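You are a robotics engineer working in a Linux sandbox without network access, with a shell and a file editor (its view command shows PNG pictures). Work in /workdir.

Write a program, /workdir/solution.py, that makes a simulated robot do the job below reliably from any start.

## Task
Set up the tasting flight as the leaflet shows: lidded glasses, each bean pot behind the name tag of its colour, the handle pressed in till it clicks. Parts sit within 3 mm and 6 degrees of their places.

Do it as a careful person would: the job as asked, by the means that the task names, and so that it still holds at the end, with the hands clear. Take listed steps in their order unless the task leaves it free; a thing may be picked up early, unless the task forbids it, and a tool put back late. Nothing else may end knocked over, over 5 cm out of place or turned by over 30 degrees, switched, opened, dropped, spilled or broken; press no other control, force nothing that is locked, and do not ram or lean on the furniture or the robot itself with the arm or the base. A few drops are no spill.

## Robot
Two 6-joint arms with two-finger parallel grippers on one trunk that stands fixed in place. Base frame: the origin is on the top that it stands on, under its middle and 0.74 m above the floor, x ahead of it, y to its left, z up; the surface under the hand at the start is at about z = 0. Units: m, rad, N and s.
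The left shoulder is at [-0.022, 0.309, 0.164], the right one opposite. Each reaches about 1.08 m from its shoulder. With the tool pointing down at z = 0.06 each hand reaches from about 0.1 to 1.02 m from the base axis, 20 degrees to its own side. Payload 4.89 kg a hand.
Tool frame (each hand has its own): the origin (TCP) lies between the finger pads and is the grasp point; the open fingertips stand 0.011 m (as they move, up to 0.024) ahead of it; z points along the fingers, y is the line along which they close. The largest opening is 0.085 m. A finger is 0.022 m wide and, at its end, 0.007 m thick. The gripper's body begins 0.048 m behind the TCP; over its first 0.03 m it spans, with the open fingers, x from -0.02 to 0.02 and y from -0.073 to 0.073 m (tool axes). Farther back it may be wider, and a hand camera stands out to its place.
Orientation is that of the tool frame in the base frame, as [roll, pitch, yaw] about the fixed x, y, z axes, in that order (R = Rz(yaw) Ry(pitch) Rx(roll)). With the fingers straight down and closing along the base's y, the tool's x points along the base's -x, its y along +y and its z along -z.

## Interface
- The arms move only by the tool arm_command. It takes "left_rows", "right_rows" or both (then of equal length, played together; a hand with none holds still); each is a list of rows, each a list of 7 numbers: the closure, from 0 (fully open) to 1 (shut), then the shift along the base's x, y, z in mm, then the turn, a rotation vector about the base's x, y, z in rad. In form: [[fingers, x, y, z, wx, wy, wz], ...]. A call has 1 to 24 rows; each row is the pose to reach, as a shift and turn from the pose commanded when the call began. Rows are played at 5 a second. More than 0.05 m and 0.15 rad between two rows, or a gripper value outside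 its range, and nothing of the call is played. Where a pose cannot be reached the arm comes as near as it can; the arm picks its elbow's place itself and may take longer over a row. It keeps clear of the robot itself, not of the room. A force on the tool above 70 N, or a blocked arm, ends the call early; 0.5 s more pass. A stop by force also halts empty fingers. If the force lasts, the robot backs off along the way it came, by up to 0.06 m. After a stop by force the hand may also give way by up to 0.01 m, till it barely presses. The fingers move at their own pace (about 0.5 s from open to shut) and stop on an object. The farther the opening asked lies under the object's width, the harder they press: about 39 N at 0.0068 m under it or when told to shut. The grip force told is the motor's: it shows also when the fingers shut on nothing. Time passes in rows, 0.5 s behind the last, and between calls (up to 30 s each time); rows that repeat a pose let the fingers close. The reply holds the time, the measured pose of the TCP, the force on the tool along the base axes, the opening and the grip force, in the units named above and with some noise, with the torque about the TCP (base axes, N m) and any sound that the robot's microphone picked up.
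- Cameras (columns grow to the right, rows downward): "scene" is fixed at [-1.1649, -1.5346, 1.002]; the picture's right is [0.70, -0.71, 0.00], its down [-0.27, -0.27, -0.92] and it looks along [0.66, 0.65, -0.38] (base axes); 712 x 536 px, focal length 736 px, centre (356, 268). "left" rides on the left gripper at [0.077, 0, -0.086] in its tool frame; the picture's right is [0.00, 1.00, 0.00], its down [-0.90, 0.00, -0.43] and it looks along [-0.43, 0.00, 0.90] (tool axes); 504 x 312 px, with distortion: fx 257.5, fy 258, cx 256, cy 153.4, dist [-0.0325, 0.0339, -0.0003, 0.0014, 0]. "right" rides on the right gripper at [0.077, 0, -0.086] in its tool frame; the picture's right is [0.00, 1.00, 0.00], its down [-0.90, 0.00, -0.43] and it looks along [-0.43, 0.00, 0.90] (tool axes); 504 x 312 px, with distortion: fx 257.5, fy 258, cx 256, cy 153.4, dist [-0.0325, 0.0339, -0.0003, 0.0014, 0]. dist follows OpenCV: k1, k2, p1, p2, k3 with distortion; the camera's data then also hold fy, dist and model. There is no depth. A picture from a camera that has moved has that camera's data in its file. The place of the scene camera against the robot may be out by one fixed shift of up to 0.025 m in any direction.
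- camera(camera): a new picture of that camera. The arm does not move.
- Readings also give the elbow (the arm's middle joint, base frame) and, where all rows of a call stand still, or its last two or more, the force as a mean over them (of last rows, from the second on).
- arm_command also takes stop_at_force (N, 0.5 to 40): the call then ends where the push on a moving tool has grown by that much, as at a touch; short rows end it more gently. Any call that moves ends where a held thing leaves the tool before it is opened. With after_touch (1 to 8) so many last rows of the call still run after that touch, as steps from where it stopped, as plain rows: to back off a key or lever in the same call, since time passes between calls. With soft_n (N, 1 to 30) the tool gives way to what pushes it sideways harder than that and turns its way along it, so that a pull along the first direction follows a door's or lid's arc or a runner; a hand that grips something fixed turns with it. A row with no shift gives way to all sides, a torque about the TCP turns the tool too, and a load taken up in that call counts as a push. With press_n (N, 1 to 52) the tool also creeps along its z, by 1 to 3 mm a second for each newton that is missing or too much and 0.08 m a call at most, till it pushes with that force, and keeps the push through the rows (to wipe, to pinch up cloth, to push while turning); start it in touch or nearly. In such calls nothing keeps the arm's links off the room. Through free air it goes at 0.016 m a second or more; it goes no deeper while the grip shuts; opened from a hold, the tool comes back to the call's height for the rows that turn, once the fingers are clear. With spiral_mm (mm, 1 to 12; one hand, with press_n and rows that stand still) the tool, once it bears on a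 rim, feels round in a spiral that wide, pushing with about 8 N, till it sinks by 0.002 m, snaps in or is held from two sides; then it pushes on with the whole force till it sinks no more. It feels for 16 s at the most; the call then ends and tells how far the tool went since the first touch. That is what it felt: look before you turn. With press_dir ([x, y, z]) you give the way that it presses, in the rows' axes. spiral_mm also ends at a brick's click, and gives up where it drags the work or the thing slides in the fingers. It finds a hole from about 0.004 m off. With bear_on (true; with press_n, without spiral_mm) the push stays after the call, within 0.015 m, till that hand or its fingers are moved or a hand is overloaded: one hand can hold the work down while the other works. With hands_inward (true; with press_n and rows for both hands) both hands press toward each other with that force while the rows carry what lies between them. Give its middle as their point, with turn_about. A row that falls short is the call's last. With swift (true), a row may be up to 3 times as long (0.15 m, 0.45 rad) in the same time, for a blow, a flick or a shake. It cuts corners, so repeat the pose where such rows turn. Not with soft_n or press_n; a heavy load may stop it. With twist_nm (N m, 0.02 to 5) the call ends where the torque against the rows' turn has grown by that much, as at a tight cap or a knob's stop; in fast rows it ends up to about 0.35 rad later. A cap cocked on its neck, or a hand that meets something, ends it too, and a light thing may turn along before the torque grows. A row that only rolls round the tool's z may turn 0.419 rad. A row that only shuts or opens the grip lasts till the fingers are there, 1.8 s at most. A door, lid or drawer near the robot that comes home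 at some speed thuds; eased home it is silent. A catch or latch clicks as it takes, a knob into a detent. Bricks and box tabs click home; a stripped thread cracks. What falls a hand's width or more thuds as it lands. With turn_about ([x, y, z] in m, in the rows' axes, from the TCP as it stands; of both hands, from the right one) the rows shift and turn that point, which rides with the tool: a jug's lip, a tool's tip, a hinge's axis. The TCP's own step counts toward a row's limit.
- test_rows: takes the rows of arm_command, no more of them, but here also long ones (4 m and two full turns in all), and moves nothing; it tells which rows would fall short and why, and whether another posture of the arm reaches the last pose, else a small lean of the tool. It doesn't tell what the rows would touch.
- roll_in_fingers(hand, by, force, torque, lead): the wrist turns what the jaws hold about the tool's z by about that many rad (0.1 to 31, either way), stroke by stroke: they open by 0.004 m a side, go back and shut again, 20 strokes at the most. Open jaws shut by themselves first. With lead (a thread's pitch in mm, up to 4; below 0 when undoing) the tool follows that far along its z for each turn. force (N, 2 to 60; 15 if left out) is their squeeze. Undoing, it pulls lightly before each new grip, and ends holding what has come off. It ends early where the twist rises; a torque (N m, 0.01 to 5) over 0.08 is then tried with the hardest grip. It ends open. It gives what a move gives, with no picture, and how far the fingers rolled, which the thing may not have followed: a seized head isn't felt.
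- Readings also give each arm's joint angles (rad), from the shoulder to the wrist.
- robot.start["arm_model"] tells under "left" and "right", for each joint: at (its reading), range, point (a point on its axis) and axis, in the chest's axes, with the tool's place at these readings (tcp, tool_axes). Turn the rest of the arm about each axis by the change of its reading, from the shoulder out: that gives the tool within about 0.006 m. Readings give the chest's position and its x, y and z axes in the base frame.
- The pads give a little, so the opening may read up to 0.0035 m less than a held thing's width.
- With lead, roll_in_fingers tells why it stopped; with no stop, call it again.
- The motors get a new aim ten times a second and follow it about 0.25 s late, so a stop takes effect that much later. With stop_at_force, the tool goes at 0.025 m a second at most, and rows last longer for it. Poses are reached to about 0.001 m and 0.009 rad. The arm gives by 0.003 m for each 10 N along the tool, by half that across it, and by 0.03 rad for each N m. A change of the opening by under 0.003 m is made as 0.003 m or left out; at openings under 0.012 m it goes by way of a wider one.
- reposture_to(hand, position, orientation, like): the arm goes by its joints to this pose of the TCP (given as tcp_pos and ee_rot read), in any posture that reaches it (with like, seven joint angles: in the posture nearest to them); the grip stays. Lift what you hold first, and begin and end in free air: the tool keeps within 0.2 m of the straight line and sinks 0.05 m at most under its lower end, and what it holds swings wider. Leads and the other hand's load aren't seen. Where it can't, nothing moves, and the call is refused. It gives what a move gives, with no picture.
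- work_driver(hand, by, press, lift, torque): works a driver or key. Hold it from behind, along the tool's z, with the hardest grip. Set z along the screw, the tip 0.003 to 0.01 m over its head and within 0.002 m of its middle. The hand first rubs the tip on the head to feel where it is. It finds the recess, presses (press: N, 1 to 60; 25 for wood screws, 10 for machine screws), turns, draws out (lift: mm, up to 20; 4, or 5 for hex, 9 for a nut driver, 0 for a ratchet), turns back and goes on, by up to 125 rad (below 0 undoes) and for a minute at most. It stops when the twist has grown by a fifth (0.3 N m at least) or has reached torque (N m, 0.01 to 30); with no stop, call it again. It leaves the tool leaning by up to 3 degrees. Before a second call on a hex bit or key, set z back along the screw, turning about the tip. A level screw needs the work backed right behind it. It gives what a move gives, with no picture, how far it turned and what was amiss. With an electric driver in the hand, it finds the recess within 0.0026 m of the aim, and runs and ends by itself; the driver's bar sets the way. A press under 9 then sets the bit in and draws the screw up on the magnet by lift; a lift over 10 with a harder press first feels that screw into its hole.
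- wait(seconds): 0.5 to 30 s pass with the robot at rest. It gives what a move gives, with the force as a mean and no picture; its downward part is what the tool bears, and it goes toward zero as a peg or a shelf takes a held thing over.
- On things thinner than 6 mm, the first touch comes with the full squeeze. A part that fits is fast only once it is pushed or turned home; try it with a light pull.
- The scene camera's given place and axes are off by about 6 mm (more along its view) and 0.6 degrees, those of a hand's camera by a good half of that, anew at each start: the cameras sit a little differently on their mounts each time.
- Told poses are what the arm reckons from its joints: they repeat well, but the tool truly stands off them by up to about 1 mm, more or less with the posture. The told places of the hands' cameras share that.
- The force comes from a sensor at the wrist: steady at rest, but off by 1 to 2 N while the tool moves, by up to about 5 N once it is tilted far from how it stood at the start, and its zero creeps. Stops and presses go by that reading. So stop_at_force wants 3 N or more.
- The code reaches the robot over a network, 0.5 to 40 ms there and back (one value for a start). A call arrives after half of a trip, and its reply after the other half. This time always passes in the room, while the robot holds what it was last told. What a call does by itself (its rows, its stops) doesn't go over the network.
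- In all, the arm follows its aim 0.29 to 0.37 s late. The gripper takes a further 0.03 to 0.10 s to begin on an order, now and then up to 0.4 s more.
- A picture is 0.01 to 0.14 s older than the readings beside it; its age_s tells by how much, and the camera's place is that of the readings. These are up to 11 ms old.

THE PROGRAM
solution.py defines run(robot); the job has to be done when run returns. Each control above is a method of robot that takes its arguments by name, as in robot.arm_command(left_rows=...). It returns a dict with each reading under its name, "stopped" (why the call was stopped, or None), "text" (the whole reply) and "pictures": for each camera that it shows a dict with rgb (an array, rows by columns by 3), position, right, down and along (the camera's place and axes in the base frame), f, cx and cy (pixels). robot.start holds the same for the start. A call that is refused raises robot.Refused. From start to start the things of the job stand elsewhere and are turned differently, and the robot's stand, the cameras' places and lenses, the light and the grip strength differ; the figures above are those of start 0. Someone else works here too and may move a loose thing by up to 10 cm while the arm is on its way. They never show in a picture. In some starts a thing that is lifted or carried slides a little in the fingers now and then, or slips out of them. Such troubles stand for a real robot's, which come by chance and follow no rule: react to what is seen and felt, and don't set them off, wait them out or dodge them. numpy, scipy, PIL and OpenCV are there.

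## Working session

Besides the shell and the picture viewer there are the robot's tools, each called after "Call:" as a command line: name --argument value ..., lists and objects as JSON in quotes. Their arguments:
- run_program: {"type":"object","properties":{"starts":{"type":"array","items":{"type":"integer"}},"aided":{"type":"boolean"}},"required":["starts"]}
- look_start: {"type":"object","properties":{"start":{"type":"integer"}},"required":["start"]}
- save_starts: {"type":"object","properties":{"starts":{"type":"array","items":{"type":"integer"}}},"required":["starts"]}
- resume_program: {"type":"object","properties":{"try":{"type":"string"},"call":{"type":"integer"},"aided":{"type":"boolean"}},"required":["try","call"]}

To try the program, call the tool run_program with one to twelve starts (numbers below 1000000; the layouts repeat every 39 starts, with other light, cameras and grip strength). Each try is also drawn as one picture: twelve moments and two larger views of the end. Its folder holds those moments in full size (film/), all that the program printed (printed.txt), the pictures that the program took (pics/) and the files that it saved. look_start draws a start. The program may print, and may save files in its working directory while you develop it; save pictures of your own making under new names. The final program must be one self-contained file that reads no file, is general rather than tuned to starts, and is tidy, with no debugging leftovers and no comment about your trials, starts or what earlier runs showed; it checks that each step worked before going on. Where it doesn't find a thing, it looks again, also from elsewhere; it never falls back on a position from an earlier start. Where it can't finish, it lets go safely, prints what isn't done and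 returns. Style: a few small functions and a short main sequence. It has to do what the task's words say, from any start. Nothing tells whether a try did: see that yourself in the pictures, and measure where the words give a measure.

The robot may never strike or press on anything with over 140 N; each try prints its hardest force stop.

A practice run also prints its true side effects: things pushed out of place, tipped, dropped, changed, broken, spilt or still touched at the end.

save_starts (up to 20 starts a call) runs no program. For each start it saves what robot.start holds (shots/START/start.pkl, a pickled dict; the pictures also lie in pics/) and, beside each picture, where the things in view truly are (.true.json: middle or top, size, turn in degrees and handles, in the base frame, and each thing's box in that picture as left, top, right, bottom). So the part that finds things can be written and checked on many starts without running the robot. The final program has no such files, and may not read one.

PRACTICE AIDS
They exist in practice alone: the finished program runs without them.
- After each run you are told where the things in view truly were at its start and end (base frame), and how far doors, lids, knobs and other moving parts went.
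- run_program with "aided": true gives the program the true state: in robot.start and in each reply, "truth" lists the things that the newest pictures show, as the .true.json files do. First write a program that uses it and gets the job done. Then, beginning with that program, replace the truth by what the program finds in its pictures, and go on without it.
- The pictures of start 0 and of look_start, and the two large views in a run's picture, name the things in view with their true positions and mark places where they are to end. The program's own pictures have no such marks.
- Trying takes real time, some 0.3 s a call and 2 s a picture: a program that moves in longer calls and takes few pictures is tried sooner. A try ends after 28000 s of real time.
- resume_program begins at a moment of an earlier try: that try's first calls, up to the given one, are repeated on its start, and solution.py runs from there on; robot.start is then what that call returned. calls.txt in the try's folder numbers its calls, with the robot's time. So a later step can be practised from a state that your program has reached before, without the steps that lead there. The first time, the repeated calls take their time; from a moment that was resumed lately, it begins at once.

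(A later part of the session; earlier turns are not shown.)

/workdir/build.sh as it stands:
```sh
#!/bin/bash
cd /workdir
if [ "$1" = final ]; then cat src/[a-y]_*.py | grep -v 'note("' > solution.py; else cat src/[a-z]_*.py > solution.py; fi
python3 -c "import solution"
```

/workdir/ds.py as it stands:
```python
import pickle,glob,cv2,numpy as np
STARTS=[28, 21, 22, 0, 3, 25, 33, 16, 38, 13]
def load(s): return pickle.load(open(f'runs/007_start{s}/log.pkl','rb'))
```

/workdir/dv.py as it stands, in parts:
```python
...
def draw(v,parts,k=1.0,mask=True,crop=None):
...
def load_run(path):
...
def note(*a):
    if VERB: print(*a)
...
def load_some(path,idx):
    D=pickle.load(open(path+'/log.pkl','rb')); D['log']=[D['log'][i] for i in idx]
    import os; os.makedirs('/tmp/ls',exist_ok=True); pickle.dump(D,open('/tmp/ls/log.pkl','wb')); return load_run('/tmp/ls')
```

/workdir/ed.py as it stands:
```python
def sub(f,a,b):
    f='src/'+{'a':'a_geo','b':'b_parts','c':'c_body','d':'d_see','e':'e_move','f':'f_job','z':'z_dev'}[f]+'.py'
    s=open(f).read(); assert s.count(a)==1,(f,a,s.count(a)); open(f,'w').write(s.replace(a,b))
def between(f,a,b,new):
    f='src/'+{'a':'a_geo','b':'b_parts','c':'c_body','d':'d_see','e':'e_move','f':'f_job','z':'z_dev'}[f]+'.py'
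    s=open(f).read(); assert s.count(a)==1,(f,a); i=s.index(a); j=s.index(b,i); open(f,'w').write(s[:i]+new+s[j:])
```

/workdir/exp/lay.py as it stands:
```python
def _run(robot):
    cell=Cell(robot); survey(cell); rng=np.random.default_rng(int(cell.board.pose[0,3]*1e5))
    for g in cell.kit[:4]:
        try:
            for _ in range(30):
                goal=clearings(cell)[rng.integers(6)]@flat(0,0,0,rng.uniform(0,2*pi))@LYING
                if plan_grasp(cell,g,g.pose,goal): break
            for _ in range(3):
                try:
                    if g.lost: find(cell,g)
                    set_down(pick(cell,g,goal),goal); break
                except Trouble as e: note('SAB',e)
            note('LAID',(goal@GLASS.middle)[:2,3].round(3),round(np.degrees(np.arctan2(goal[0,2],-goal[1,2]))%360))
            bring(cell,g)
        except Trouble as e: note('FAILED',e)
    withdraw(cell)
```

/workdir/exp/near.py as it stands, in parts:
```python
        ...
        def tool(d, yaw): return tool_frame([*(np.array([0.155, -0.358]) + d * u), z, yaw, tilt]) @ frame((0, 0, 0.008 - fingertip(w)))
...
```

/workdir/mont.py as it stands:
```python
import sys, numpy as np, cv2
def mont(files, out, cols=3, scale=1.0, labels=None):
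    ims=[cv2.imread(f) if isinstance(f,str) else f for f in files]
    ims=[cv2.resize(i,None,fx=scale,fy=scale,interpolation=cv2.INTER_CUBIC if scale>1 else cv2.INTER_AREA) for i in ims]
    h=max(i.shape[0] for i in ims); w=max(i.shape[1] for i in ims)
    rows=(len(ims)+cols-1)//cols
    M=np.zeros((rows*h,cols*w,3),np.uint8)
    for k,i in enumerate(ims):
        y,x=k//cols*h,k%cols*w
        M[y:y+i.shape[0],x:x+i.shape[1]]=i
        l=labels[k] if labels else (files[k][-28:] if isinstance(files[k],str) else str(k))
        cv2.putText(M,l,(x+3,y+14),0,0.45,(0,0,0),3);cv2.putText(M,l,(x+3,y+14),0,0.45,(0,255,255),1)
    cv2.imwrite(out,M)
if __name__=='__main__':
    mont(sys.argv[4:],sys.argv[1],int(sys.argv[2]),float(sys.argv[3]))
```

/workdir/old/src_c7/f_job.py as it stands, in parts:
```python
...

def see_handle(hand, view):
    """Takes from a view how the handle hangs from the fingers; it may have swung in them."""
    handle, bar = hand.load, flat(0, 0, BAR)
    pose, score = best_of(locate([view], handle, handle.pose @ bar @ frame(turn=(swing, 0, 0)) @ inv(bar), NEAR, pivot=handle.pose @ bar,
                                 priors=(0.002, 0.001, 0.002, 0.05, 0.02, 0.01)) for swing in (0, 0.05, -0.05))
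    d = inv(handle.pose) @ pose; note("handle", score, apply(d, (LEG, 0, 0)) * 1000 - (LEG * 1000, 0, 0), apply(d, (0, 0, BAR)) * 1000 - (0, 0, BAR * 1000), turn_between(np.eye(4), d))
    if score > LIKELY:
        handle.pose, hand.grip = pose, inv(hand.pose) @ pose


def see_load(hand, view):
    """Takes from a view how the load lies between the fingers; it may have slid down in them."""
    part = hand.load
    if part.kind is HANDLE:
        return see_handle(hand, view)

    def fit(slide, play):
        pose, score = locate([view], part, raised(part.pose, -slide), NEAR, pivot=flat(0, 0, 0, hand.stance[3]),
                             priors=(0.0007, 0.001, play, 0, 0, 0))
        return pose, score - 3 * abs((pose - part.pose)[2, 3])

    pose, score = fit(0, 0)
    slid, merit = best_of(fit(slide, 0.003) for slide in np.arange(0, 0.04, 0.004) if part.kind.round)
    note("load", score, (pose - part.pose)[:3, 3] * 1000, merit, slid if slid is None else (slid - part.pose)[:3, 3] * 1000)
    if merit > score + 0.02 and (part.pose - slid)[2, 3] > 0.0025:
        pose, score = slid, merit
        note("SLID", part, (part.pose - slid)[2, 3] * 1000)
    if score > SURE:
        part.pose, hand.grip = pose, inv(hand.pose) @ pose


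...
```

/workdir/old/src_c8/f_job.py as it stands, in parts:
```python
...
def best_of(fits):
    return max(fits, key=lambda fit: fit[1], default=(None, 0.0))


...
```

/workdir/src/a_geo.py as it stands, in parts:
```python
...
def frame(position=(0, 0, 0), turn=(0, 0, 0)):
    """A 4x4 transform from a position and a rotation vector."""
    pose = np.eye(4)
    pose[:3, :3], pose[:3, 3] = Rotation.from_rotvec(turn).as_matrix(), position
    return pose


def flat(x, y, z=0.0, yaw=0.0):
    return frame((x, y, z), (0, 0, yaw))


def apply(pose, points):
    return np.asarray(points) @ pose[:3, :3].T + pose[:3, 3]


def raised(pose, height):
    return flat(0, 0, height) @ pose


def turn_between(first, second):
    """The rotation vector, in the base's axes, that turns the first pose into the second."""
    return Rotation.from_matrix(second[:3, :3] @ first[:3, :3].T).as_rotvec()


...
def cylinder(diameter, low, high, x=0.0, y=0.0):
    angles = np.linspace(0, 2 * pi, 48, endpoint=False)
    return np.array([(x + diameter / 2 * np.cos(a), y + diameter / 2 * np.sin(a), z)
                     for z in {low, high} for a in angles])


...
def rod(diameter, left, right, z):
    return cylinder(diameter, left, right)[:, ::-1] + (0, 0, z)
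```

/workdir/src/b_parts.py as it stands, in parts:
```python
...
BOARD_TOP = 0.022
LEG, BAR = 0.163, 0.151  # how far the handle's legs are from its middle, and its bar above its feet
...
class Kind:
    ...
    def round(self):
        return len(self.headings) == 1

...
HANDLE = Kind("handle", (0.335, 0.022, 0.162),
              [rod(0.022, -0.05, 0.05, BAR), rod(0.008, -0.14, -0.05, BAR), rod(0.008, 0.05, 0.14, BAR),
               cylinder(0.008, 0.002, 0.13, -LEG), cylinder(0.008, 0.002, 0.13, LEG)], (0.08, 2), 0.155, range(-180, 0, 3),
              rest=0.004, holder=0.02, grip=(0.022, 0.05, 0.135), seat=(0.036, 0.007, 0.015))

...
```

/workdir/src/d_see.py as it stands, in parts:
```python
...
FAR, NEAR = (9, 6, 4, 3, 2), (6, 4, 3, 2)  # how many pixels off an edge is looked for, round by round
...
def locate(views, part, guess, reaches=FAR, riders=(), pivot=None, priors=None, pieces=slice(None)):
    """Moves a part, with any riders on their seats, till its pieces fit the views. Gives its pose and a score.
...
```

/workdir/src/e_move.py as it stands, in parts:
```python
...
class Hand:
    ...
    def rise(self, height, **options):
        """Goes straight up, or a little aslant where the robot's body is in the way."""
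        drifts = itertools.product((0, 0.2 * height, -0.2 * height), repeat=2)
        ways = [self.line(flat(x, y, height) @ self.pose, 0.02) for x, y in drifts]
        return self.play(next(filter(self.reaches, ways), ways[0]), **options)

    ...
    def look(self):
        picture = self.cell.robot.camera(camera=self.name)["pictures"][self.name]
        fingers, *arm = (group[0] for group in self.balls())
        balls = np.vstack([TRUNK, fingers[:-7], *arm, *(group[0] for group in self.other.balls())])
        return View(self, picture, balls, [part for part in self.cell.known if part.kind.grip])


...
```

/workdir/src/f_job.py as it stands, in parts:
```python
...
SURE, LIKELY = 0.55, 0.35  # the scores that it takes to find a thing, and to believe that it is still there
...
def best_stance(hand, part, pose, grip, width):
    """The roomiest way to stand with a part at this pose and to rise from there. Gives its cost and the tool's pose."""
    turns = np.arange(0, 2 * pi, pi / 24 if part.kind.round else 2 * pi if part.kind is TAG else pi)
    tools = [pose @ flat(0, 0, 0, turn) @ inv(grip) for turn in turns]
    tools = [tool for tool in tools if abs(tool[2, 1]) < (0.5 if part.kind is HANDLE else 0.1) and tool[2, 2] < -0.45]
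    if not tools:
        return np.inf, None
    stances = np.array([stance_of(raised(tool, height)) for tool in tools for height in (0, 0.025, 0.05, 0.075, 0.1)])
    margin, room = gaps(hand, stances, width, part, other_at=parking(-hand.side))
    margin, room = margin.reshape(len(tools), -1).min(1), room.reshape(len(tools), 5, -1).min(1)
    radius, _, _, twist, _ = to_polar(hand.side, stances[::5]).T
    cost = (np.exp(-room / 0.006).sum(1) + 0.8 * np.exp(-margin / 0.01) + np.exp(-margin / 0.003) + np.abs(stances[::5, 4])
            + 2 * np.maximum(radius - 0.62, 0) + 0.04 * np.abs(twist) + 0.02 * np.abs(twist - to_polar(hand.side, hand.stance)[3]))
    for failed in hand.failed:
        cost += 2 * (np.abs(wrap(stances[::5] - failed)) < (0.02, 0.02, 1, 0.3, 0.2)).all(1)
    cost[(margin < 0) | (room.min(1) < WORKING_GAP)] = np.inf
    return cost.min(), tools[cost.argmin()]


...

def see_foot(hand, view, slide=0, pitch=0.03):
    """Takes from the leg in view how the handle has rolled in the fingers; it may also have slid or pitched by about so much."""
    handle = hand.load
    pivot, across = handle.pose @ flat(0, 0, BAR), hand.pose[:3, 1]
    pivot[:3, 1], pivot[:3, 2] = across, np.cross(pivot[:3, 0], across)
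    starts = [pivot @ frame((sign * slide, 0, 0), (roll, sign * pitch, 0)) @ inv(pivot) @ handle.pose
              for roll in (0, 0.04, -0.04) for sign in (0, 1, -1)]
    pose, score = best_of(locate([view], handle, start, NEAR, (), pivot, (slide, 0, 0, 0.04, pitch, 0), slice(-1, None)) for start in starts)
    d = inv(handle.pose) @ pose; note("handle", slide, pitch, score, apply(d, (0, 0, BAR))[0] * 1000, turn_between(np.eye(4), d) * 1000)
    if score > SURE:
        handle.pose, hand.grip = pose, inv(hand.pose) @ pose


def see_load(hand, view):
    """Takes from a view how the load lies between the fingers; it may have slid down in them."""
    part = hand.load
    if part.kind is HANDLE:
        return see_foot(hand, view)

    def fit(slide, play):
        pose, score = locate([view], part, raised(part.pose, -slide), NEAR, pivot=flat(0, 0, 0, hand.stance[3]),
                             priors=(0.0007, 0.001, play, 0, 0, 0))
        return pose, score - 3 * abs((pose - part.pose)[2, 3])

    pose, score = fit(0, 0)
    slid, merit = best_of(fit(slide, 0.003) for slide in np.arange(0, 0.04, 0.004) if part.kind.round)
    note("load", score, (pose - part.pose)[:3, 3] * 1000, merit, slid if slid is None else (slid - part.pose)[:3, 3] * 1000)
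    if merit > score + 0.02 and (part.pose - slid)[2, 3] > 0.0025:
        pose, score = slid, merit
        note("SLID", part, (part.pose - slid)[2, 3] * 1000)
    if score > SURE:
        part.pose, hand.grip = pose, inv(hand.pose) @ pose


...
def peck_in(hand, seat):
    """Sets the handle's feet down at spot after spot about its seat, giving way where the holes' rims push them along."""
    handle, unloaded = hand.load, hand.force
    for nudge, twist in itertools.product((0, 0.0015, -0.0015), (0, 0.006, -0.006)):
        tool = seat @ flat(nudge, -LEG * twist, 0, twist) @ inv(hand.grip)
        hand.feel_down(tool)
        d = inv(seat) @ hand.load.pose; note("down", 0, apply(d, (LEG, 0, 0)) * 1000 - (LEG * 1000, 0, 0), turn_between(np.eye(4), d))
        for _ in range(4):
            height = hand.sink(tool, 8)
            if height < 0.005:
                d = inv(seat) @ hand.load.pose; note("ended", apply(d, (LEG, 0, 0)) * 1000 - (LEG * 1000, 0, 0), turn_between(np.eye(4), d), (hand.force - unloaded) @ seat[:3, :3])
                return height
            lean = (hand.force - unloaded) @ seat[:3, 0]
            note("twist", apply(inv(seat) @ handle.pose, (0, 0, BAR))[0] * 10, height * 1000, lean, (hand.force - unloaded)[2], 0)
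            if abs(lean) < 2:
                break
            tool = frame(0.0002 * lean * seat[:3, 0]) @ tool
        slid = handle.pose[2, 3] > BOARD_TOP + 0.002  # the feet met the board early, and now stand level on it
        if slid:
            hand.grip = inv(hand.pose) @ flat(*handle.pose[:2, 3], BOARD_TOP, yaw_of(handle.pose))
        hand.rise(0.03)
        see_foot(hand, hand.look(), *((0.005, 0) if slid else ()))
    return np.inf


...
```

```bash
cd /workdir && python3 - <<'E'
from ed import *
sub('b','rod(0.022, -0.05, 0.05, BAR)','rod(0.0213, -0.0493, 0.0493, BAR)')
between('f','def see_foot(','def see_load','''def see_handle(hand, view):
    """Takes from a view whether the handle has slid in the fingers, and from its leg alone how it has rolled and pitched."""
    handle, bar, across = hand.load, flat(0, 0, BAR), hand.pose[:3, 1]

    def fit(pose, reaches, pieces, priors, drop=0, roll=0, pitch=0):
        pivot = pose @ bar
        pivot[:3, 1] = across * np.sign(across @ pivot[:3, 1])
        pivot[:3, 2] = np.cross(pivot[:3, 0], pivot[:3, 1])
        guess = pivot @ frame((0, 0, -drop), (roll, pitch, 0)) @ inv(pivot) @ pose
        return locate([view], handle, guess, reaches, (), pivot, priors, pieces)

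    pose, score = best_of(fit(handle.pose, FAR, slice(None), (0.001, 0.0005, 0.005, 0.04, 0.02, 0), *start)
                          for start in itertools.product((0, 0.01), (0, 0.05, -0.05), (0, 0.05, -0.05)))
    axes = np.array([pose[:3, 0], np.cross(pose[:3, 0], across)])
    slide = axes @ (pose - handle.pose)[:3] @ bar[:, 3]
    pose = frame((slide * (abs(slide) > 0.004)) @ axes - (pose - handle.pose)[:3] @ bar[:, 3]) @ pose
    pose, merit = best_of(fit(pose, NEAR, slice(-1, None), (0, 0, 0, 0.04, 0.03, 0), pitch=pitch) for pitch in (0, 0.015, -0.015))
    d = inv(handle.pose) @ pose; note("SLID" if abs(slide).max() > 0.004 else "handle", score, merit, slide * 1000, turn_between(np.eye(4), d) * 1000)
    if min(score, merit) > SURE:
        handle.pose, hand.grip = pose, inv(hand.pose) @ pose


''')
sub('f','return see_foot(hand, view)','return see_handle(hand, view)')
between('f','''        slid = handle.pose[2, 3] > BOARD_TOP''','''    return np.inf''','''        hand.rise(0.03)
        see_handle(hand, hand.look())
''')
E
./build.sh; cat > t68.py <<'E'
from dv import *
import os
rng=np.random.default_rng(1)
old={}; s=open('old/src_c8/f_job.py').read(); exec(s[s.index('def see_foot'):s.index('def see_load')])
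VS=[(run,V[0].l['grip'],v) for run in sorted(os.listdir('hd'))[2:] for V in [load_run('hd/'+run)] for v in V[:3]]
def go(f,v,g0,a=0,b=0,r=0,p=0):
    h=type('H',(),{})(); h.load=v.P[18]; h.pose=v.tool; true=v.tool@g0
    pv=true@flat(0,0,BAR); ac=v.tool[:3,1]; pv[:3,1]=ac*np.sign(ac@pv[:3,1]); pv[:3,2]=np.cross(pv[:3,0],pv[:3,1])
    h.load.pose=pv@frame((a,0,b),(r,p,0))@inv(pv)@true; f(h,v); d=inv(true)@h.load.pose
    return np.array([*(apply(d,(LEG,0,0))-(LEG,0,0))*1000,*(apply(d,(-LEG,0,0))+(LEG,0,0))*1000])
t=time.time()
for n,f in (('old',see_foot),('new',see_handle)):
    R=np.array([go(f,v,g) for run,g,v in VS]); ok=np.array(['48' not in r for r,_,_ in VS]); print(n,R[ok].mean(0).round(1),R[ok].std(0).round(1),abs(R[ok]).max(0).round(1),R[~ok].round(1),time.time()-t)
for k in ((0,.002,0,0),(0,.006,0,0),(0,.014,.05,0),(.006,0,0,0),(0,0,.09,0),(0,0,-.04,.08),(0,.008,0,-.08)):
    D=np.array([go(see_handle,v,g,*k)-R[i] for i,(run,g,v) in enumerate(VS) if ok[i] and i%2]); print(k,D.mean(0).round(1),D.std(0).round(1),abs(D).max(0).round(1))
E
python3 t68.py
```

```text
old [-0.2 -0.3 -0.2 -0.2 -0.2  0.2] [0.7 1.6 0.7 0.7 1.7 0.7] [1.5 5.6 1.6 1.5 5.7 1.6] [[-5.4  3.2 -5.6 -5.2  6.   5.9]
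 [-4.8  2.3 -5.  -4.6  4.9  5.2]
 [-5.   2.4 -5.2 -4.8  5.2  5.4]] 2.247542381286621
new [-0.2 -0.2 -0.1 -0.2 -0.1  0.3] [0.8 1.6 0.8 0.8 1.8 1.3] [2.9 5.8 1.8 2.9 6.6 8. ] [[ -1.8   3.  -10.9  -1.7   3.2  -7.5]
 [ -0.8   2.1 -12.   -0.8   2.1 -10.3]
 [ -1.1   2.3 -11.6  -1.1   2.4  -9.5]] 12.350849866867065
(0, 0.002, 0, 0) [-0.5 -0.   0.7 -0.5 -0.2  1.8] [0.6 0.1 1.  0.6 0.6 2.3] [1.1 0.2 1.7 1.1 2.1 4.1]
(0, 0.006, 0, 0) [-0.2 -0.1 -0.1 -0.2 -0.2  0.3] [1.6 0.3 0.8 1.5 1.2 3.2] [ 7.7  1.5  2.1  7.3  5.8 14.1]
(0, 0.014, 0.05, 0) [-0.1 -0.   0.1 -0.1 -0.1  0.2] [0.5 0.1 0.7 0.5 0.4 1.6] [1.2 0.1 1.9 1.2 0.7 3.9]
(0.006, 0, 0, 0) [ 2.3  0.3 -4.1  2.4 -1.1  3.4] [0.3 0.4 0.5 0.3 1.2 2.3] [3.6 0.8 6.5 3.7 2.4 6.4]
(0, 0, 0.09, 0) [ 0.1  1.1  0.1  0.1  1.2 -0.2] [0.8 5.5 0.4 0.8 6.2 1.3] [ 4.  28.9  2.   4.  32.3  6.5]
(0, 0, -0.04, 0.08) [-1.  -0.5 -0.9 -1.   0.1  1.2] [2.9 2.1 2.4 2.7 1.8 4.3] [11.5 10.7 11.1 10.4  6.2 16.8]
(0, 0.008, 0, -0.08) [ 0.1  0.  -0.1  0.1 -0.  -0.4] [0.6 0.1 0.8 0.6 0.7 2. ] [1.5 0.4 2.1 1.6 1.6 4.4]
```

```bash
cd /workdir && sed -i '/^t=time.time()/,$d' t68.py && cat > t69.py <<'E'
from t68 import *
import dv
last=[]
dv.note=lambda *a: last.append(a)
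R=np.array([go(see_foot,v,g) for run,g,v in VS])
for k in ((0,0,0,0),(0,.006,0,0),(0,0,.09,0),(0,0,-.04,.08),(.006,0,0,0)):
    n=0
    for i,(run,g,v) in enumerate(VS):
        if '48' in run: continue
        d=go(see_handle,v,g,*k)-R[i]
        if abs(d[:2]).max()>1.5:
            n+=1
            if n<5: print(k,run,i%3,d.round(1),*[np.round(x,2) for x in last[-1][1:]])
    print(k,n)
E
python3 t69.py
```

```text
(0, 0, 0, 0) 030_start56 0 [-2.1 -0.1  2.5 -2.  -1.4  7. ] 0.76 0.96 [-2.14 -4.89] [-11.06  19.53   5.31]
(0, 0, 0, 0) 1
(0, 0.006, 0, 0) 028_start43 2 [-2.  -0.1  3.7 -2.  -1.2  7.9] 0.76 0.83 [-0.61  3.11] [12.02  3.05  1.  ]
(0, 0.006, 0, 0) 028_start46 1 [ 1.5  0.3 -2.   1.5  1.9 -4.7] 0.82 0.97 [0.39 9.49] [ 38.53 -10.07  -4.47]
(0, 0.006, 0, 0) 030_start53 2 [-7.5 -1.5 -2.  -7.2 -5.8 13.9] 0.73 0.81 [-1.    2.98] [-6.32 46.24 12.68]
(0, 0.006, 0, 0) 030_start56 0 [-2.5 -0.2  3.2 -2.4 -1.9  8.5] 0.78 0.96 [ 1.31 -1.59] [-10.82  21.67   6.54]
(0, 0.006, 0, 0) 5
(0, 0, 0.09, 0) 028_start39 2 [-0.6 11.9 -0.1 -0.6 11.6  1.3] 0.79 0.49 [-0.1   0.23] [116.3   98.92  15.18]
(0, 0, 0.09, 0) 030_start56 0 [ 2.  28.7  4.5  2.  30.8  0.6] 0.79 0.8 [-0.98  1.12] [94.28 -7.23 -4.32]
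(0, 0, 0.09, 0) 2
(0, 0, -0.04, 0.08) 028_start39 0 [-8.2 -3.  -8.5 -7.8 -7.   9. ] 0.71 0.65 [-0.63 -1.73] [  6.01 -31.06  -8.77]
(0, 0, -0.04, 0.08) 028_start39 2 [-5.2 -1.5 -5.5 -5.1 -3.7  5.6] 0.7 0.84 [-0.46 -0.64] [ 35.38 -47.55 -13.41]
(0, 0, -0.04, 0.08) 030_start49 1 [-8.3 -2.  -1.6 -7.6 -6.1 16.7] 0.71 0.85 [-1.54 -7.5 ] [ 30.36 -14.06  -4.  ]
(0, 0, -0.04, 0.08) 030_start53 2 [-6.1 -1.7 -6.3 -5.8 -4.2  6.5] 0.69 0.77 [-1.08 -3.65] [ 28.49 -40.6  -11.96]
(0, 0, -0.04, 0.08) 6
(0.006, 0, 0, 0) 028_start113 0 [ 2.3  0.4 -3.9  2.4 -1.3  4. ] 0.84 0.97 [-0.38  1.08] [-6.85 27.1   6.09]
(0.006, 0, 0, 0) 028_start113 1 [ 2.2  0.4 -4.   2.4 -1.5  4. ] 0.8 0.96 [-0.33  1.49] [-2.15 25.12  5.9 ]
(0.006, 0, 0, 0) 028_start113 2 [ 2.3  0.4 -3.9  2.4 -1.4  4. ] 0.83 0.97 [-0.86 -0.45] [-5.83 25.38  5.72]
(0.006, 0, 0, 0) 028_start150 0 [ 2.1 -0.5 -4.   2.3  1.6  4.2] 0.81 0.96 [-1.58  1.31] [ 7.07 28.06 -7.51]
(0.006, 0, 0, 0) 52
```

```bash
cd /workdir && python3 - <<'E'
from ed import *
sub('b','''cylinder(0.008, 0.002, 0.13, -LEG), cylinder(0.008, 0.002, 0.13, LEG)], (0.08, 2), 0.155, range(-180, 0, 3),
              rest=0.004,''','''cylinder(0.008, 0.002, 0.13, -LEG), cylinder(0.008, 0.002, 0.13, LEG), cylinder(0.008, 0.002, 0.035, LEG)],
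              (0.08, 2), 0.155, range(-180, 0, 3), rest=0.004,''')
sub('f',"and from its leg alone how","and from its foot how")
E
cat >> t69.py <<'E'
ok=np.array(['48' not in r for r,_,_ in VS]); last.clear()
R=np.array([go(see_handle,v,g) for run,g,v in VS]); print(R[ok].mean(0).round(1),R[ok].std(0).round(1),abs(R[ok]).max(0).round(1),R[~ok].round(1)); print(np.sort([l[2] for l in last]).round(2))
E
sed -i 's/,(.006,0,0,0))/)/' t69.py; python3 t69.py
```

```text
(0, 0, 0, 0) 028_start45 0 [-6.5 -1.9 -7.3 -6.8 -5.6  7.1] 0.83 0.82 [ 0.3  -1.01] [-15.47  -0.09  -0.55]
(0, 0, 0, 0) 030_start49 2 [-2.5 -0.5 -2.8 -2.6 -2.   2.7] 0.83 0.76 [ 0.92 -0.12] [5.37 1.1  0.19]
(0, 0, 0, 0) 030_start58 0 [ 5.6 -1.3  6.2  5.7 -4.8 -6. ] 0.78 0.81 [-0.44  0.48] [-10.19 -32.15   9.32]
(0, 0, 0, 0) 3
(0, 0.006, 0, 0) 028_start39 2 [ 1.8  0.6  0.6  1.8  1.5 -3. ] 0.75 0.8 [-0.54  7.23] [ 14.17 -12.51  -2.89]
(0, 0.006, 0, 0) 028_start45 0 [-6.9 -1.9 -6.6 -7.3 -5.7  8.7] 0.83 0.82 [0.26 4.78] [-13.83   2.48   0.2 ]
(0, 0.006, 0, 0) 030_start49 2 [-2.4 -0.5 -2.8 -2.4 -2.   2.2] 0.83 0.76 [1.6  6.24] [ 4.91 -0.39  0.31]
(0, 0.006, 0, 0) 030_start53 2 [-2.2 -0.3  3.4 -2.2 -1.5  8.2] 0.73 0.81 [2.13 2.12] [12.78  8.63  2.2 ]
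(0, 0.006, 0, 0) 6
(0, 0, 0.09, 0) 028_start39 2 [-11.2  33.2  -7.5 -10.3  25.4  14.6] 0.78 0.81 [0.19 1.11] [115.33  69.26  13.52]
(0, 0, 0.09, 0) 028_start45 0 [-6.6 -1.9 -7.4 -6.9 -4.8  7.1] 0.84 0.83 [ 0.18 -1.21] [-103.05    0.18   -2.8 ]
(0, 0, 0.09, 0) 030_start49 2 [-2.5 -0.5 -2.7 -2.5 -2.7  2.7] 0.83 0.76 [0.17 0.62] [-87.2    0.87   2.32]
(0, 0, 0.09, 0) 3
(0, 0, -0.04, 0.08) 028_start39 0 [-13.6  -2.7 -13.7 -12.6  -9.5  14.8] 0.7 0.47 [-0.67 -1.81] [  2.18 -19.34  -5.37]
(0, 0, -0.04, 0.08) 028_start39 2 [-12.4  -4.5 -12.3 -11.3 -10.5  13.5] 0.69 0.5 [-0.52 -1.27] [ 18.34 -10.24  -2.43]
(0, 0, -0.04, 0.08) 028_start43 0 [-13.4  -3.8 -13.5 -12.4 -10.5  14.6] 0.72 0.49 [-0.02 -2.62] [ 16.64 -24.36  -7.21]
(0, 0, -0.04, 0.08) 028_start43 2 [-13.5  -3.7 -13.5 -12.4 -10.3  14.7] 0.7 0.42 [-0.61 -5.  ] [21.34 -8.37 -1.87]
(0, 0, -0.04, 0.08) 9
[ 0.1 -0.1  0.3  0.2 -0.  -0.1] [1.1 1.5 1.1 1.1 1.8 1.5] [4.8 5.7 5.3 5.  6.8 8. ] [[ -0.8   3.  -11.   -0.8   3.   -9.3]
 [ -0.3   2.1 -11.6  -0.3   1.9 -11.2]
 [ -1.    2.3 -11.5  -1.    2.4  -9.6]]
[0.76 0.77 0.79 0.79 0.8  0.81 0.82 0.82 0.82 0.82 0.82 0.82 0.83 0.83 0.83 0.83 0.83 0.84 0.84 0.85 0.85 0.85 0.85 0.85 0.86 0.86 0.86 0.86 0.86 0.86 0.86 0.87 0.87 0.87 0.87 0.87 0.87 0.87 0.87
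 0.87 0.87 0.87 0.87 0.87 0.87 0.88 0.88 0.88 0.88 0.89 0.89 0.89 0.89 0.89 0.89 0.9  0.9 ]
```

```bash
cd /workdir && cat > t69.py <<'E'
from t68 import *
import dv
src=open('src/f_job.py').read(); src=src[src.index('def see_handle'):src.index('def see_load')]
P0=list(HANDLE.pieces); HANDLE.pieces=P0[:5]
R=np.array([go(see_foot,v,g) for run,g,v in VS]); ok=[i for i,x in enumerate(VS) if '48' not in x[0]]
for name,n,least in (('leg',5,.08),('foot',6,.08),('leg strict',5,.25),('foot strict',6,.25)):
    HANDLE.pieces=P0[:n]; HANDLE.contrast=(least,2); exec(src.replace('(0, 0.015, -0.015)','(0,)'),dv.__dict__); out=[]; last=[]; dv.note=lambda *a: last.append(a[1:3])
    for k in ((0,0,0,0),(0,.007,0,0),(0,.014,.07,0),(0,0,-.04,.05)):
        D=np.array([go(dv.see_handle,VS[i][2],VS[i][1],*k)-R[i]*(0,1,0,0,1,0) for i in ok]); out.append(f"{D[:,0].mean():.1f}+-{D[:,0].std():.2f} max {abs(D[:,:2]).max():.1f} n{(abs(D[:,:2]).max(1)>2).sum()}")
    print(name,out,np.min(last,0),flush=True)
E
python3 t69.py
```

```text
leg ['-0.2+-0.76 max 2.8 n1', '-0.5+-1.44 max 6.2 n4', '-0.4+-0.96 max 5.4 n3', '-0.8+-2.15 max 10.3 n4'] [0.7057 0.4714]
foot ['0.2+-1.04 max 4.8 n3', '0.1+-1.16 max 4.9 n2', '-0.1+-1.77 max 32.5 n4', '-0.2+-1.60 max 7.5 n3'] [0.7005 0.4707]
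leg strict ['-0.2+-0.80 max 3.7 n1', '-0.4+-1.07 max 3.8 n5', '-0.7+-1.35 max 5.8 n5', '-0.5+-1.19 max 5.3 n3'] [0.5653 0.7872]
foot strict ['0.0+-0.87 max 3.5 n2', '-0.1+-1.00 max 3.5 n2', '-0.1+-1.01 max 3.8 n2', '-0.1+-1.26 max 7.5 n2'] [0.5776 0.3307]
```

```bash
cd /workdir && cat > t70.py <<'E'
from t68 import *
import dv
src=open('src/f_job.py').read(); src=src[src.index('def see_handle'):src.index('def see_load')]
P0=list(HANDLE.pieces); HANDLE.pieces=P0[:5]
R=np.array([go(see_foot,v,g) for run,g,v in VS]); ok=[i for i,x in enumerate(VS) if '48' not in x[0]]
HANDLE.pieces=P0; HANDLE.contrast=(.25,2); exec(src.replace('(0, 0.015, -0.015)','(0,)'),dv.__dict__); last=[]; dv.note=lambda *a: last.append(a); ims=[]
for k in ((0,0,0,0),(0,.007,0,0),(0,.014,.07,0),(0,0,-.04,.05)):
    for i in ok:
        v=VS[i][2]; d=go(dv.see_handle,v,VS[i][1],*k)-R[i]*(0,1,0,0,1,0)
        if abs(d[:2]).max()>2:
            print(k,VS[i][0],i%3,d.round(1),*[np.round(x,2) for x in last[-1][1:]])
            ims.append(draw(v,[v.P[18]],3,False)[:700,600:940])
mont(ims,'v/a.png',4,1)
E
python3 t70.py
```

```text
(0, 0, 0, 0) 028_start43 2 [ 2.1  0.2  2.3  2.2  0.6 -2.3] 0.66 0.75 [-0.21 -2.94] [  9.08 -14.23  -3.58]
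(0, 0, 0, 0) 030_start56 0 [-3.5 -0.2  3.  -3.4 -1.7 10.8] 0.65 0.83 [ 1.27 -7.07] [-8.57 24.09  6.22]
(0, 0.007, 0, 0) 028_start39 2 [ 2.1  0.2  0.2  2.1  1.  -4.1] 0.61 0.78 [-0.1   9.05] [ 12.86 -13.34  -3.37]
(0, 0.007, 0, 0) 030_start56 0 [-3.5 -0.2  3.1 -3.4 -2.  10.6] 0.66 0.84 [ 1.36 -0.48] [-9.45 23.04  6.81]
(0, 0.014, 0.07, 0) 028_start43 1 [ 2.1  0.   1.3  2.1 -0.4 -3. ] 0.63 0.8 [ 0.44 14.89] [-68.01 -13.02  -0.43]
(0, 0.014, 0.07, 0) 030_start56 0 [-3.8 -0.2  3.5 -3.7 -1.6 11.1] 0.65 0.83 [1.49 6.51] [-77.57  23.46   4.86]
(0, 0, -0.04, 0.05) 028_start43 2 [ 2.2  0.3  2.4  2.2  1.5 -2.3] 0.64 0.73 [-0.09 -2.39] [ 52.35 -62.84 -18.32]
(0, 0, -0.04, 0.05) 030_start53 2 [-7.5 -5.3 -7.6 -7.1 -9.2  8.2] 0.59 0.33 [-1.3  -4.12] [20.75 12.29  3.62]
```

View /workdir/v/a.png

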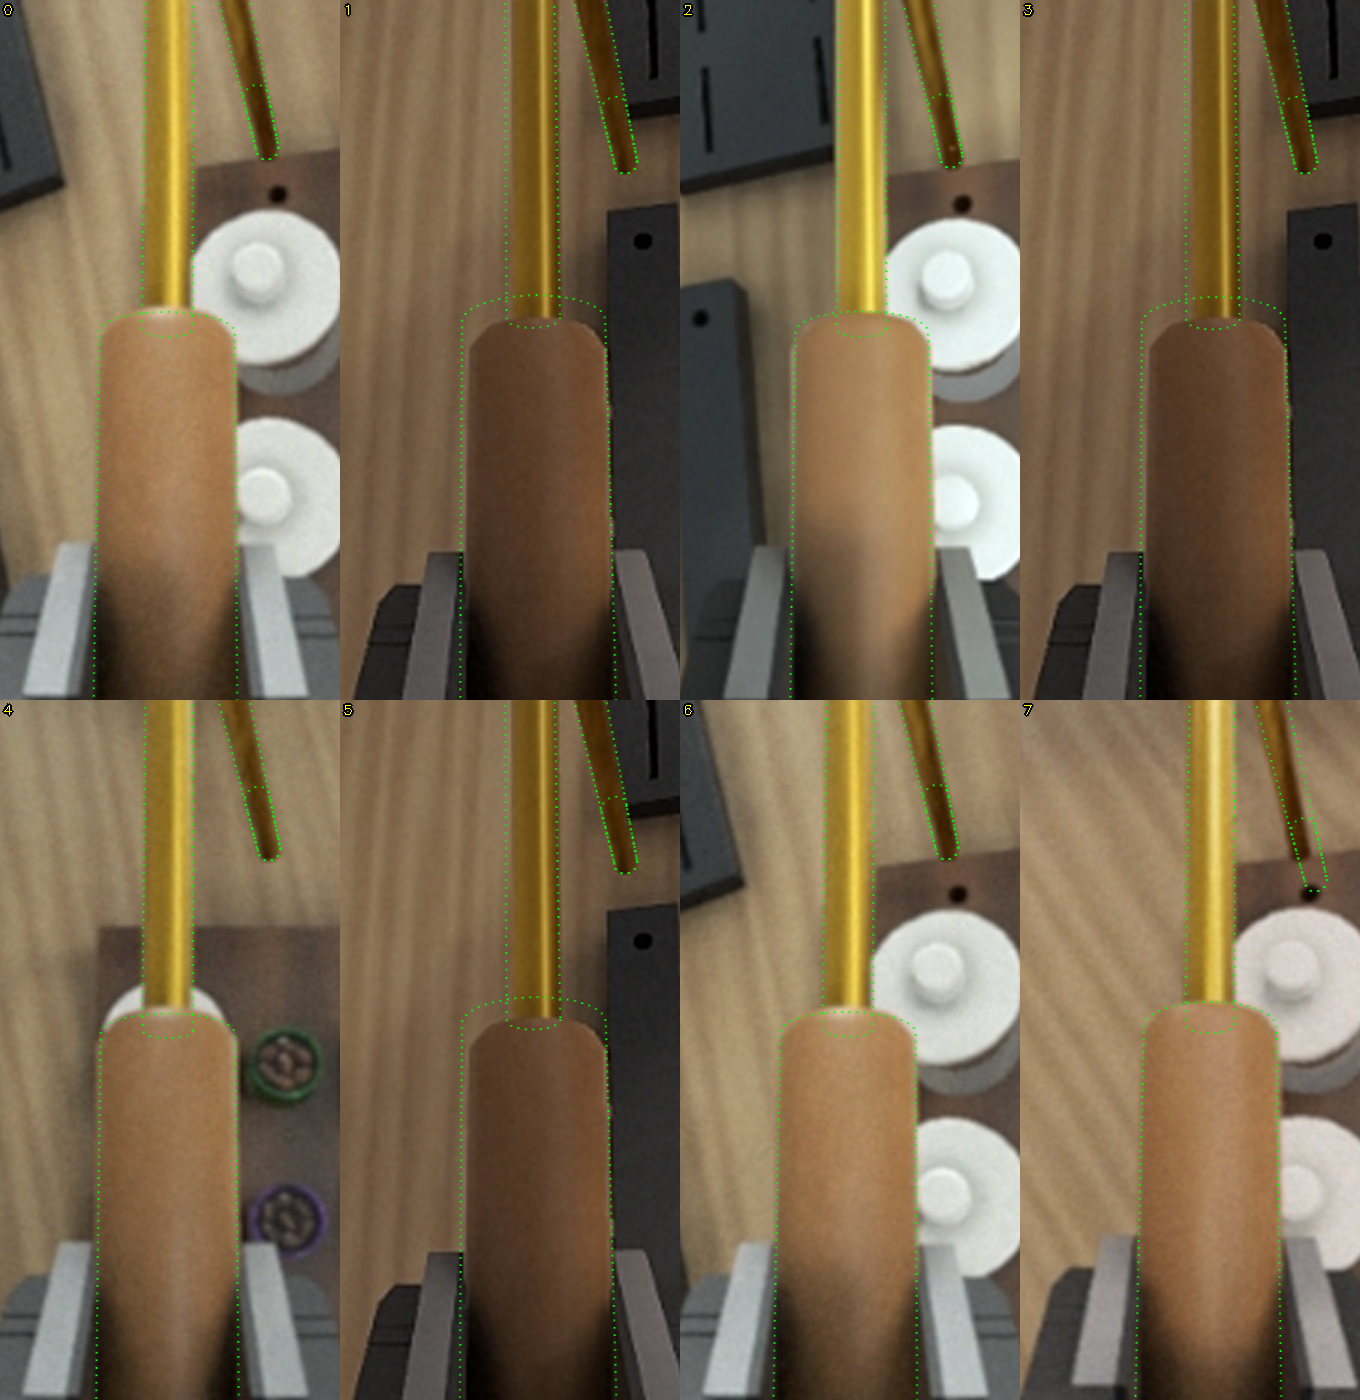

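```bash
cd /workdir && python3 - <<'E'
s=open('t69.py').read()
s=s.replace("(('leg',5,.08),('foot',6,.08),('leg strict',5,.25),('foot strict',6,.25))","(('-2',6,.08),('-2',6,.15),('-1',6,.15),('-2',6,.25))").replace("'(0,)')","'(0,)').replace('slice(-1,',f'slice({name},')")
open('t69.py','w').write(s)
E
python3 t69.py; grep -h "search handle" runs/02[48]*/notes.txt runs/030*/notes.txt | awk '{print $5}' | sort | head -5 | tr '\n' ' ';  grep -h "confirm handle" runs/028*/notes.txt runs/030*/notes.txt | awk '{print $5}' | sort | head -5 | tr '\n' ' '; cat t37.py
```

```text
-2 ['-0.2+-0.80 max 3.0 n1', '-0.3+-0.94 max 3.7 n1', '-0.3+-0.91 max 5.4 n3', '-0.4+-0.96 max 4.9 n2'] [0.7005 0.4589]
-2 ['-0.2+-0.78 max 2.8 n1', '-0.3+-1.00 max 3.8 n2', '-0.3+-0.95 max 4.2 n1', '-0.3+-0.86 max 4.2 n1'] [0.6554 0.763 ]
-1 ['0.0+-0.82 max 2.6 n2', '-0.1+-1.03 max 3.5 n3', '0.0+-1.12 max 4.0 n4', '-0.1+-1.26 max 7.5 n2'] [0.6554 0.4659]
-2 ['-0.2+-0.83 max 3.7 n1', '-0.4+-0.98 max 3.7 n3', '-0.4+-0.99 max 4.0 n4', '-0.4+-1.22 max 7.8 n1'] [0.5776 0.6833]
0.741 0.745 0.745 0.752 0.754 0.709 0.724 0.732 0.745 0.749 from dv import *
import time,sys
from lay import truth as tr
for run in sys.argv[1:]:
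    s=int(run.split('start')[1])%39
    V=load_run('runs/'+run)[:14]
    cell=type('C',(),{})(); c=Cell(type('R',(),dict(start={}))())
    T=tr(s); b=[t for t in T if 'board' in t['name']][0]
    c.board.pose=flat(*b['centre'][:2],0,np.radians(b['yaw'])); c.board.lost=False
    t0=time.time(); out=[]
    for part in (c.leaflet,*c.kit[::-1]):
        ok=search(c,V,part)
        key={'pot':part.tint+' bean','tag':part.tint+' name'}.get(part.kind.name,part.kind.name)
        d=min([norm(np.array(t['centre'][:2])-part.pose[:2,3]) for t in T if key in t['name']],default=-1) if ok else None
        if d is None or (d>0.004 and part.kind is not LEAFLET): out.append((str(part),d))
    print(run,out,round(time.time()-t0))
```

```bash
cd /workdir && awk -F'[][ ]' '$2>870 && $2<960' runs/030_start58/notes.txt | grep -v check | cut -c1-170; echo; awk -F'[][ ]' '$2>640 && $2<960' runs/030_start48/notes.txt | grep -v check | cut -c1-170
```

```text
[874 p123] confirm green tag 0.615 [ 0.1873 -0.2958] 0.00244 [ 0.5096 -0.2107  0.0503 -1.403  -0.002 ]
[877 p123] shut 0.004 [ 0.3206  0.1846 -0.0595] [ 0.0017  0.0019 -0.0017]
[880 p124] load 0.54 [0.0187 0.0494 0.    ] 0 None
[891 p125] load 0.44 [-0.0703 -0.0815  0.    ] 0 None
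[891 p125] board 0.805 [ 0.5239 -0.2804] 0.00588
[896 p126] load 0.484 [-0.6355 -0.0951  0.    ] 0 None
[896 p126] board 0.734 [-0.3103 -0.5217] -0.00183
[898 p126] down [ 0.1708  0.0626 15.6997] [0.005  0.0002 0.0002] [0.2765 0.1602 0.0553 1.7218 0.    ]
[900 p126] sunk [ 0.2708  0.4626 15.5997]
[917 p126] spiral  [-3.9292  0.5626 14.9997] [ 4.6 -5.   7.8]
[917 p126] TROUBLE green tag the green tag did not go in
[920 p127] load 0.49 [0.5075 0.0884 0.    ] 0 None
[920 p127] board 0.809 [ 0.0587 -0.5696] 0.0076
[924 p127] TROUBLE green tag the right hand did not arrive: stopped in row 9 (right hand): the force on the tool changed by as much as was asked; the commanded pose now l
[945 p130] fallen 0.966 0.969 [ 0.3179 -0.2511  0.0024] [-0.0145 -0.9996  0.0229] -1.64
[945 p130] search green tag 0.966 [ 0.3179 -0.2511  0.002 ] [0.0, 0.0, (0.0), (0.0), (0.33), (0.97)]
[956 p133] fallen 0.963 0.968 [ 0.318  -0.251   0.0025] [-0.0139 -0.9998  0.0131] -1.64
[956 p133] STAND [ 0.39 -0.1   0.  ] True 2.36

[644 p99] confirm red tag 0.734 [0.1172 0.1889] -0.00844 [ 0.3807 -0.2672  0.0506  1.44    0.    ]
[647 p99] shut 0.004 [-0.203   0.5275 -0.0595] [-0.0001 -0.0006 -0.0039]
[650 p100] load 0.788 [-0.0303  0.2341  0.    ] 0 None
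[653 p100] TROUBLE red tag the red tag slipped out of the fingers
[666 p103] fallen 0.981 0.979 [ 0.3551 -0.1316  0.0019] [-0.0126 -0.9997 -0.0208] -0.486
[666 p103] search red tag 0.981 [ 0.3551 -0.1316  0.002 ] [(0.0), (0.0), (0.0), (0.21), (0.4), (0.98)]
[679 p106] fallen 0.975 0.978 [ 0.355  -0.1316  0.0022] [-0.0074 -1.      0.0046] -0.485
[679 p106] STAND [0.34 0.02 0.  ] True 2.7
[696 p106] shut 0.044 [ 0.0689 -0.0112 -0.0385] [-0.0042  0.0028 -0.0066]
[714 p106] down [-0.1    -0.4999  0.8423] [-0.0038 -0.0053  0.003 ] [ 0.34   -0.0027  0.0361  1.5708  1.0508]
[730 p109] fallen 0.961 0.973 [ 0.3396 -0.0006  0.003 ] [-0.015  -0.9989 -0.0444] -3.14
[730 p109] search red tag 0.961 [ 0.3396 -0.0005  0.002 ] [(0.0), (0.0), (0.11), (0.22), (0.35), (0.96)]
[743 p112] fallen 0.967 0.972 [ 0.3396 -0.0006  0.0027] [-0.0046 -0.9995 -0.0302] -3.14
[743 p112] STAND [ 0.36 -0.09  0.  ] True 2.32
[760 p112] shut 0.044 [ 0.1524  0.2658 -0.0936] [-0.001   0.0038 -0.0039]
[762 p112] TROUBLE red tag the red tag slipped out of the fingers
[774 p115] fallen 0.975 0.972 [ 0.3376 -0.0031  0.0022] [ 0.0053 -0.9998 -0.0211] 2.95
[774 p115] search red tag 0.975 [ 0.3377 -0.0031  0.002 ] [(0.0), (0.0), (0.14), (0.17), (0.41), (0.98)]
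[787 p118] fallen 0.977 0.974 [ 0.3376 -0.0031  0.0021] [ 0.0007 -0.9999 -0.0132] 2.95
[787 p118] STAND [ 0.31 -0.15  0.  ] True 2.33
[809 p118] shut 0.044 [0.1223 0.5079 0.4618] [ 0.0034 -0.0035 -0.0031]
[823 p118] down [-0.3    -0.1978  0.3328] [-0.0052  0.0034  0.0024] [ 0.31   -0.1273  0.0383 -1.5708  0.9008]
[838 p121] fallen 0.979 0.98 [ 0.3091 -0.1703  0.0024] [ 0.009  -0.9997 -0.0225] 3.14
[838 p121] search red tag 0.979 [ 0.3091 -0.1703  0.002 ] [0.0, (0.0), (0.0), (0.26), (0.31), (0.98)]
[849 p124] fallen 0.977 0.98 [ 0.3091 -0.1703  0.0022] [ 0.0258 -0.9995 -0.02  ] 3.14
[849 p124] STAND [0.38 0.11 0.  ] True 3.35
[890 p124] shut 0.044 [-0.0859  0.3487  0.1615] [-0.     -0.0014 -0.0049]
[908 p124] down [-0.1    -0.8999  1.2133] [-0.0018 -0.0028  0.0054] [0.38   0.0871 0.0357 1.5708 1.0508]
[910 p124] sunk [ 0.2    -0.3999  0.9133]
[927 p124] spiral  [ 1.7    -0.2999  0.6133] [-2.6  5.4  7.6]
[944 p127] fallen 0.537 0.541 [0.2242 0.2458 0.0239] [-0.067  -0.9959  0.0603] 1.18
[944 p127] search red tag 0.912 [0.3813 0.1097 0.02  ] [(0.16), (0.28), (0.33), (0.46), (0.54), (0.91)]
[950 p128] confirm red tag 0.975 [0.3459 0.2131] -0.00276 [0.3812 0.1096 0.1255 3.1412 0.003 ]
[956 p128] shut 0.004 [-0.5013 -0.0012  0.1405] [0.0016 0.003  0.0025]
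[959 p129] load 0.775 [0.0615 0.4591 0.    ] 0 None
```

```bash
cd /workdir && python3 - <<'E'
from ed import *
sub('b','(0.08, 2), 0.155','(0.14, 2), 0.155')
sub('f','''best_of(fit(pose, NEAR, slice(-1, None), (0, 0, 0, 0.04, 0.03, 0), pitch=pitch) for pitch in (0, 0.015, -0.015))''','''fit(pose, NEAR, slice(-2, None), (0, 0, 0, 0.04, 0.03, 0))''')
sub('f',"and from its foot how","and from one leg how")
E
./build.sh; cat > t71.py <<'E'
from dv import *
import os
rows=[]; ims=[]
for run in sorted(glob.glob('runs/028*')+glob.glob('runs/030*')):
    D=pickle.load(open(run+'/log.pkl','rb')); idx=[i for i,l in enumerate(D['log']) if l['load'] in (14,15,16,17)]
    for i,v in zip(idx,load_some(run,idx)):
        part=v.load; yaw=np.arctan2(v.tool[0,1],-v.tool[1,1])
        def fit(slide, play):
            pose, score = locate([v], part, raised(part.pose, -slide), NEAR, pivot=flat(0, 0, 0, yaw),priors=(0.0007, 0.001, play, 0, 0, 0))
            return pose, score - 3 * abs((pose - part.pose)[2, 3])
        p,s=fit(0,0); q,m=best_of(fit(x,.003) for x in np.arange(0,.04,.004)); d=(part.pose-q)[2,3]*1000
        rows.append((s,m,d))
        if m>s-.03 and d>2.5 or s<.6: print(run[5:],i,part,round(s,2),round(m,2),round(d,1)); ims.append(draw(v,[part],2,False)[150:624,400:640])
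print(len(rows),np.percentile(rows,[1,10,50,90,99],axis=0).round(2)); mont(ims[:18],'v/a.png',6,1)
E
python3 t71.py
```

```text
028_start150 106 orange tag 0.59 0.6 1.0
028_start40 94 orange tag 0.75 0.76 12.6
028_start40 96 orange tag 0.77 0.8 21.4
028_start44 94 red tag 0.72 0.72 12.3
028_start45 104 purple tag 0.6 0.6 -0.1
028_start46 94 red tag 0.77 0.78 15.6
028_start46 112 green tag 0.76 0.78 19.7
028_start47 95 red tag 0.74 0.76 12.2
028_start47 101 orange tag 0.78 0.8 17.0
030_start50 97 orange tag 0.73 0.73 19.9
030_start50 98 orange tag 0.64 0.67 11.4
030_start50 99 orange tag 0.68 0.72 15.4
030_start54 97 orange tag 0.74 0.76 24.7
030_start56 104 purple tag 0.63 0.66 4.0
030_start56 105 purple tag 0.61 0.67 3.7
030_start56 110 green tag 0.62 0.72 9.1
030_start56 111 green tag 0.58 0.68 7.9
030_start58 112 orange tag 0.72 0.77 5.2
030_start58 113 orange tag 0.77 0.8 5.3
030_start58 123 green tag 0.52 0.72 16.2
030_start58 124 green tag 0.44 0.72 14.8
030_start58 125 green tag 0.49 0.68 15.4
030_start58 126 green tag 0.46 0.59 15.5
241 [[ 0.5   0.61 -1.13]
 [ 0.66  0.68 -0.28]
 [ 0.74  0.75  0.43]
 [ 0.81  0.82  1.62]
 [ 0.87  0.88 19.84]]
```

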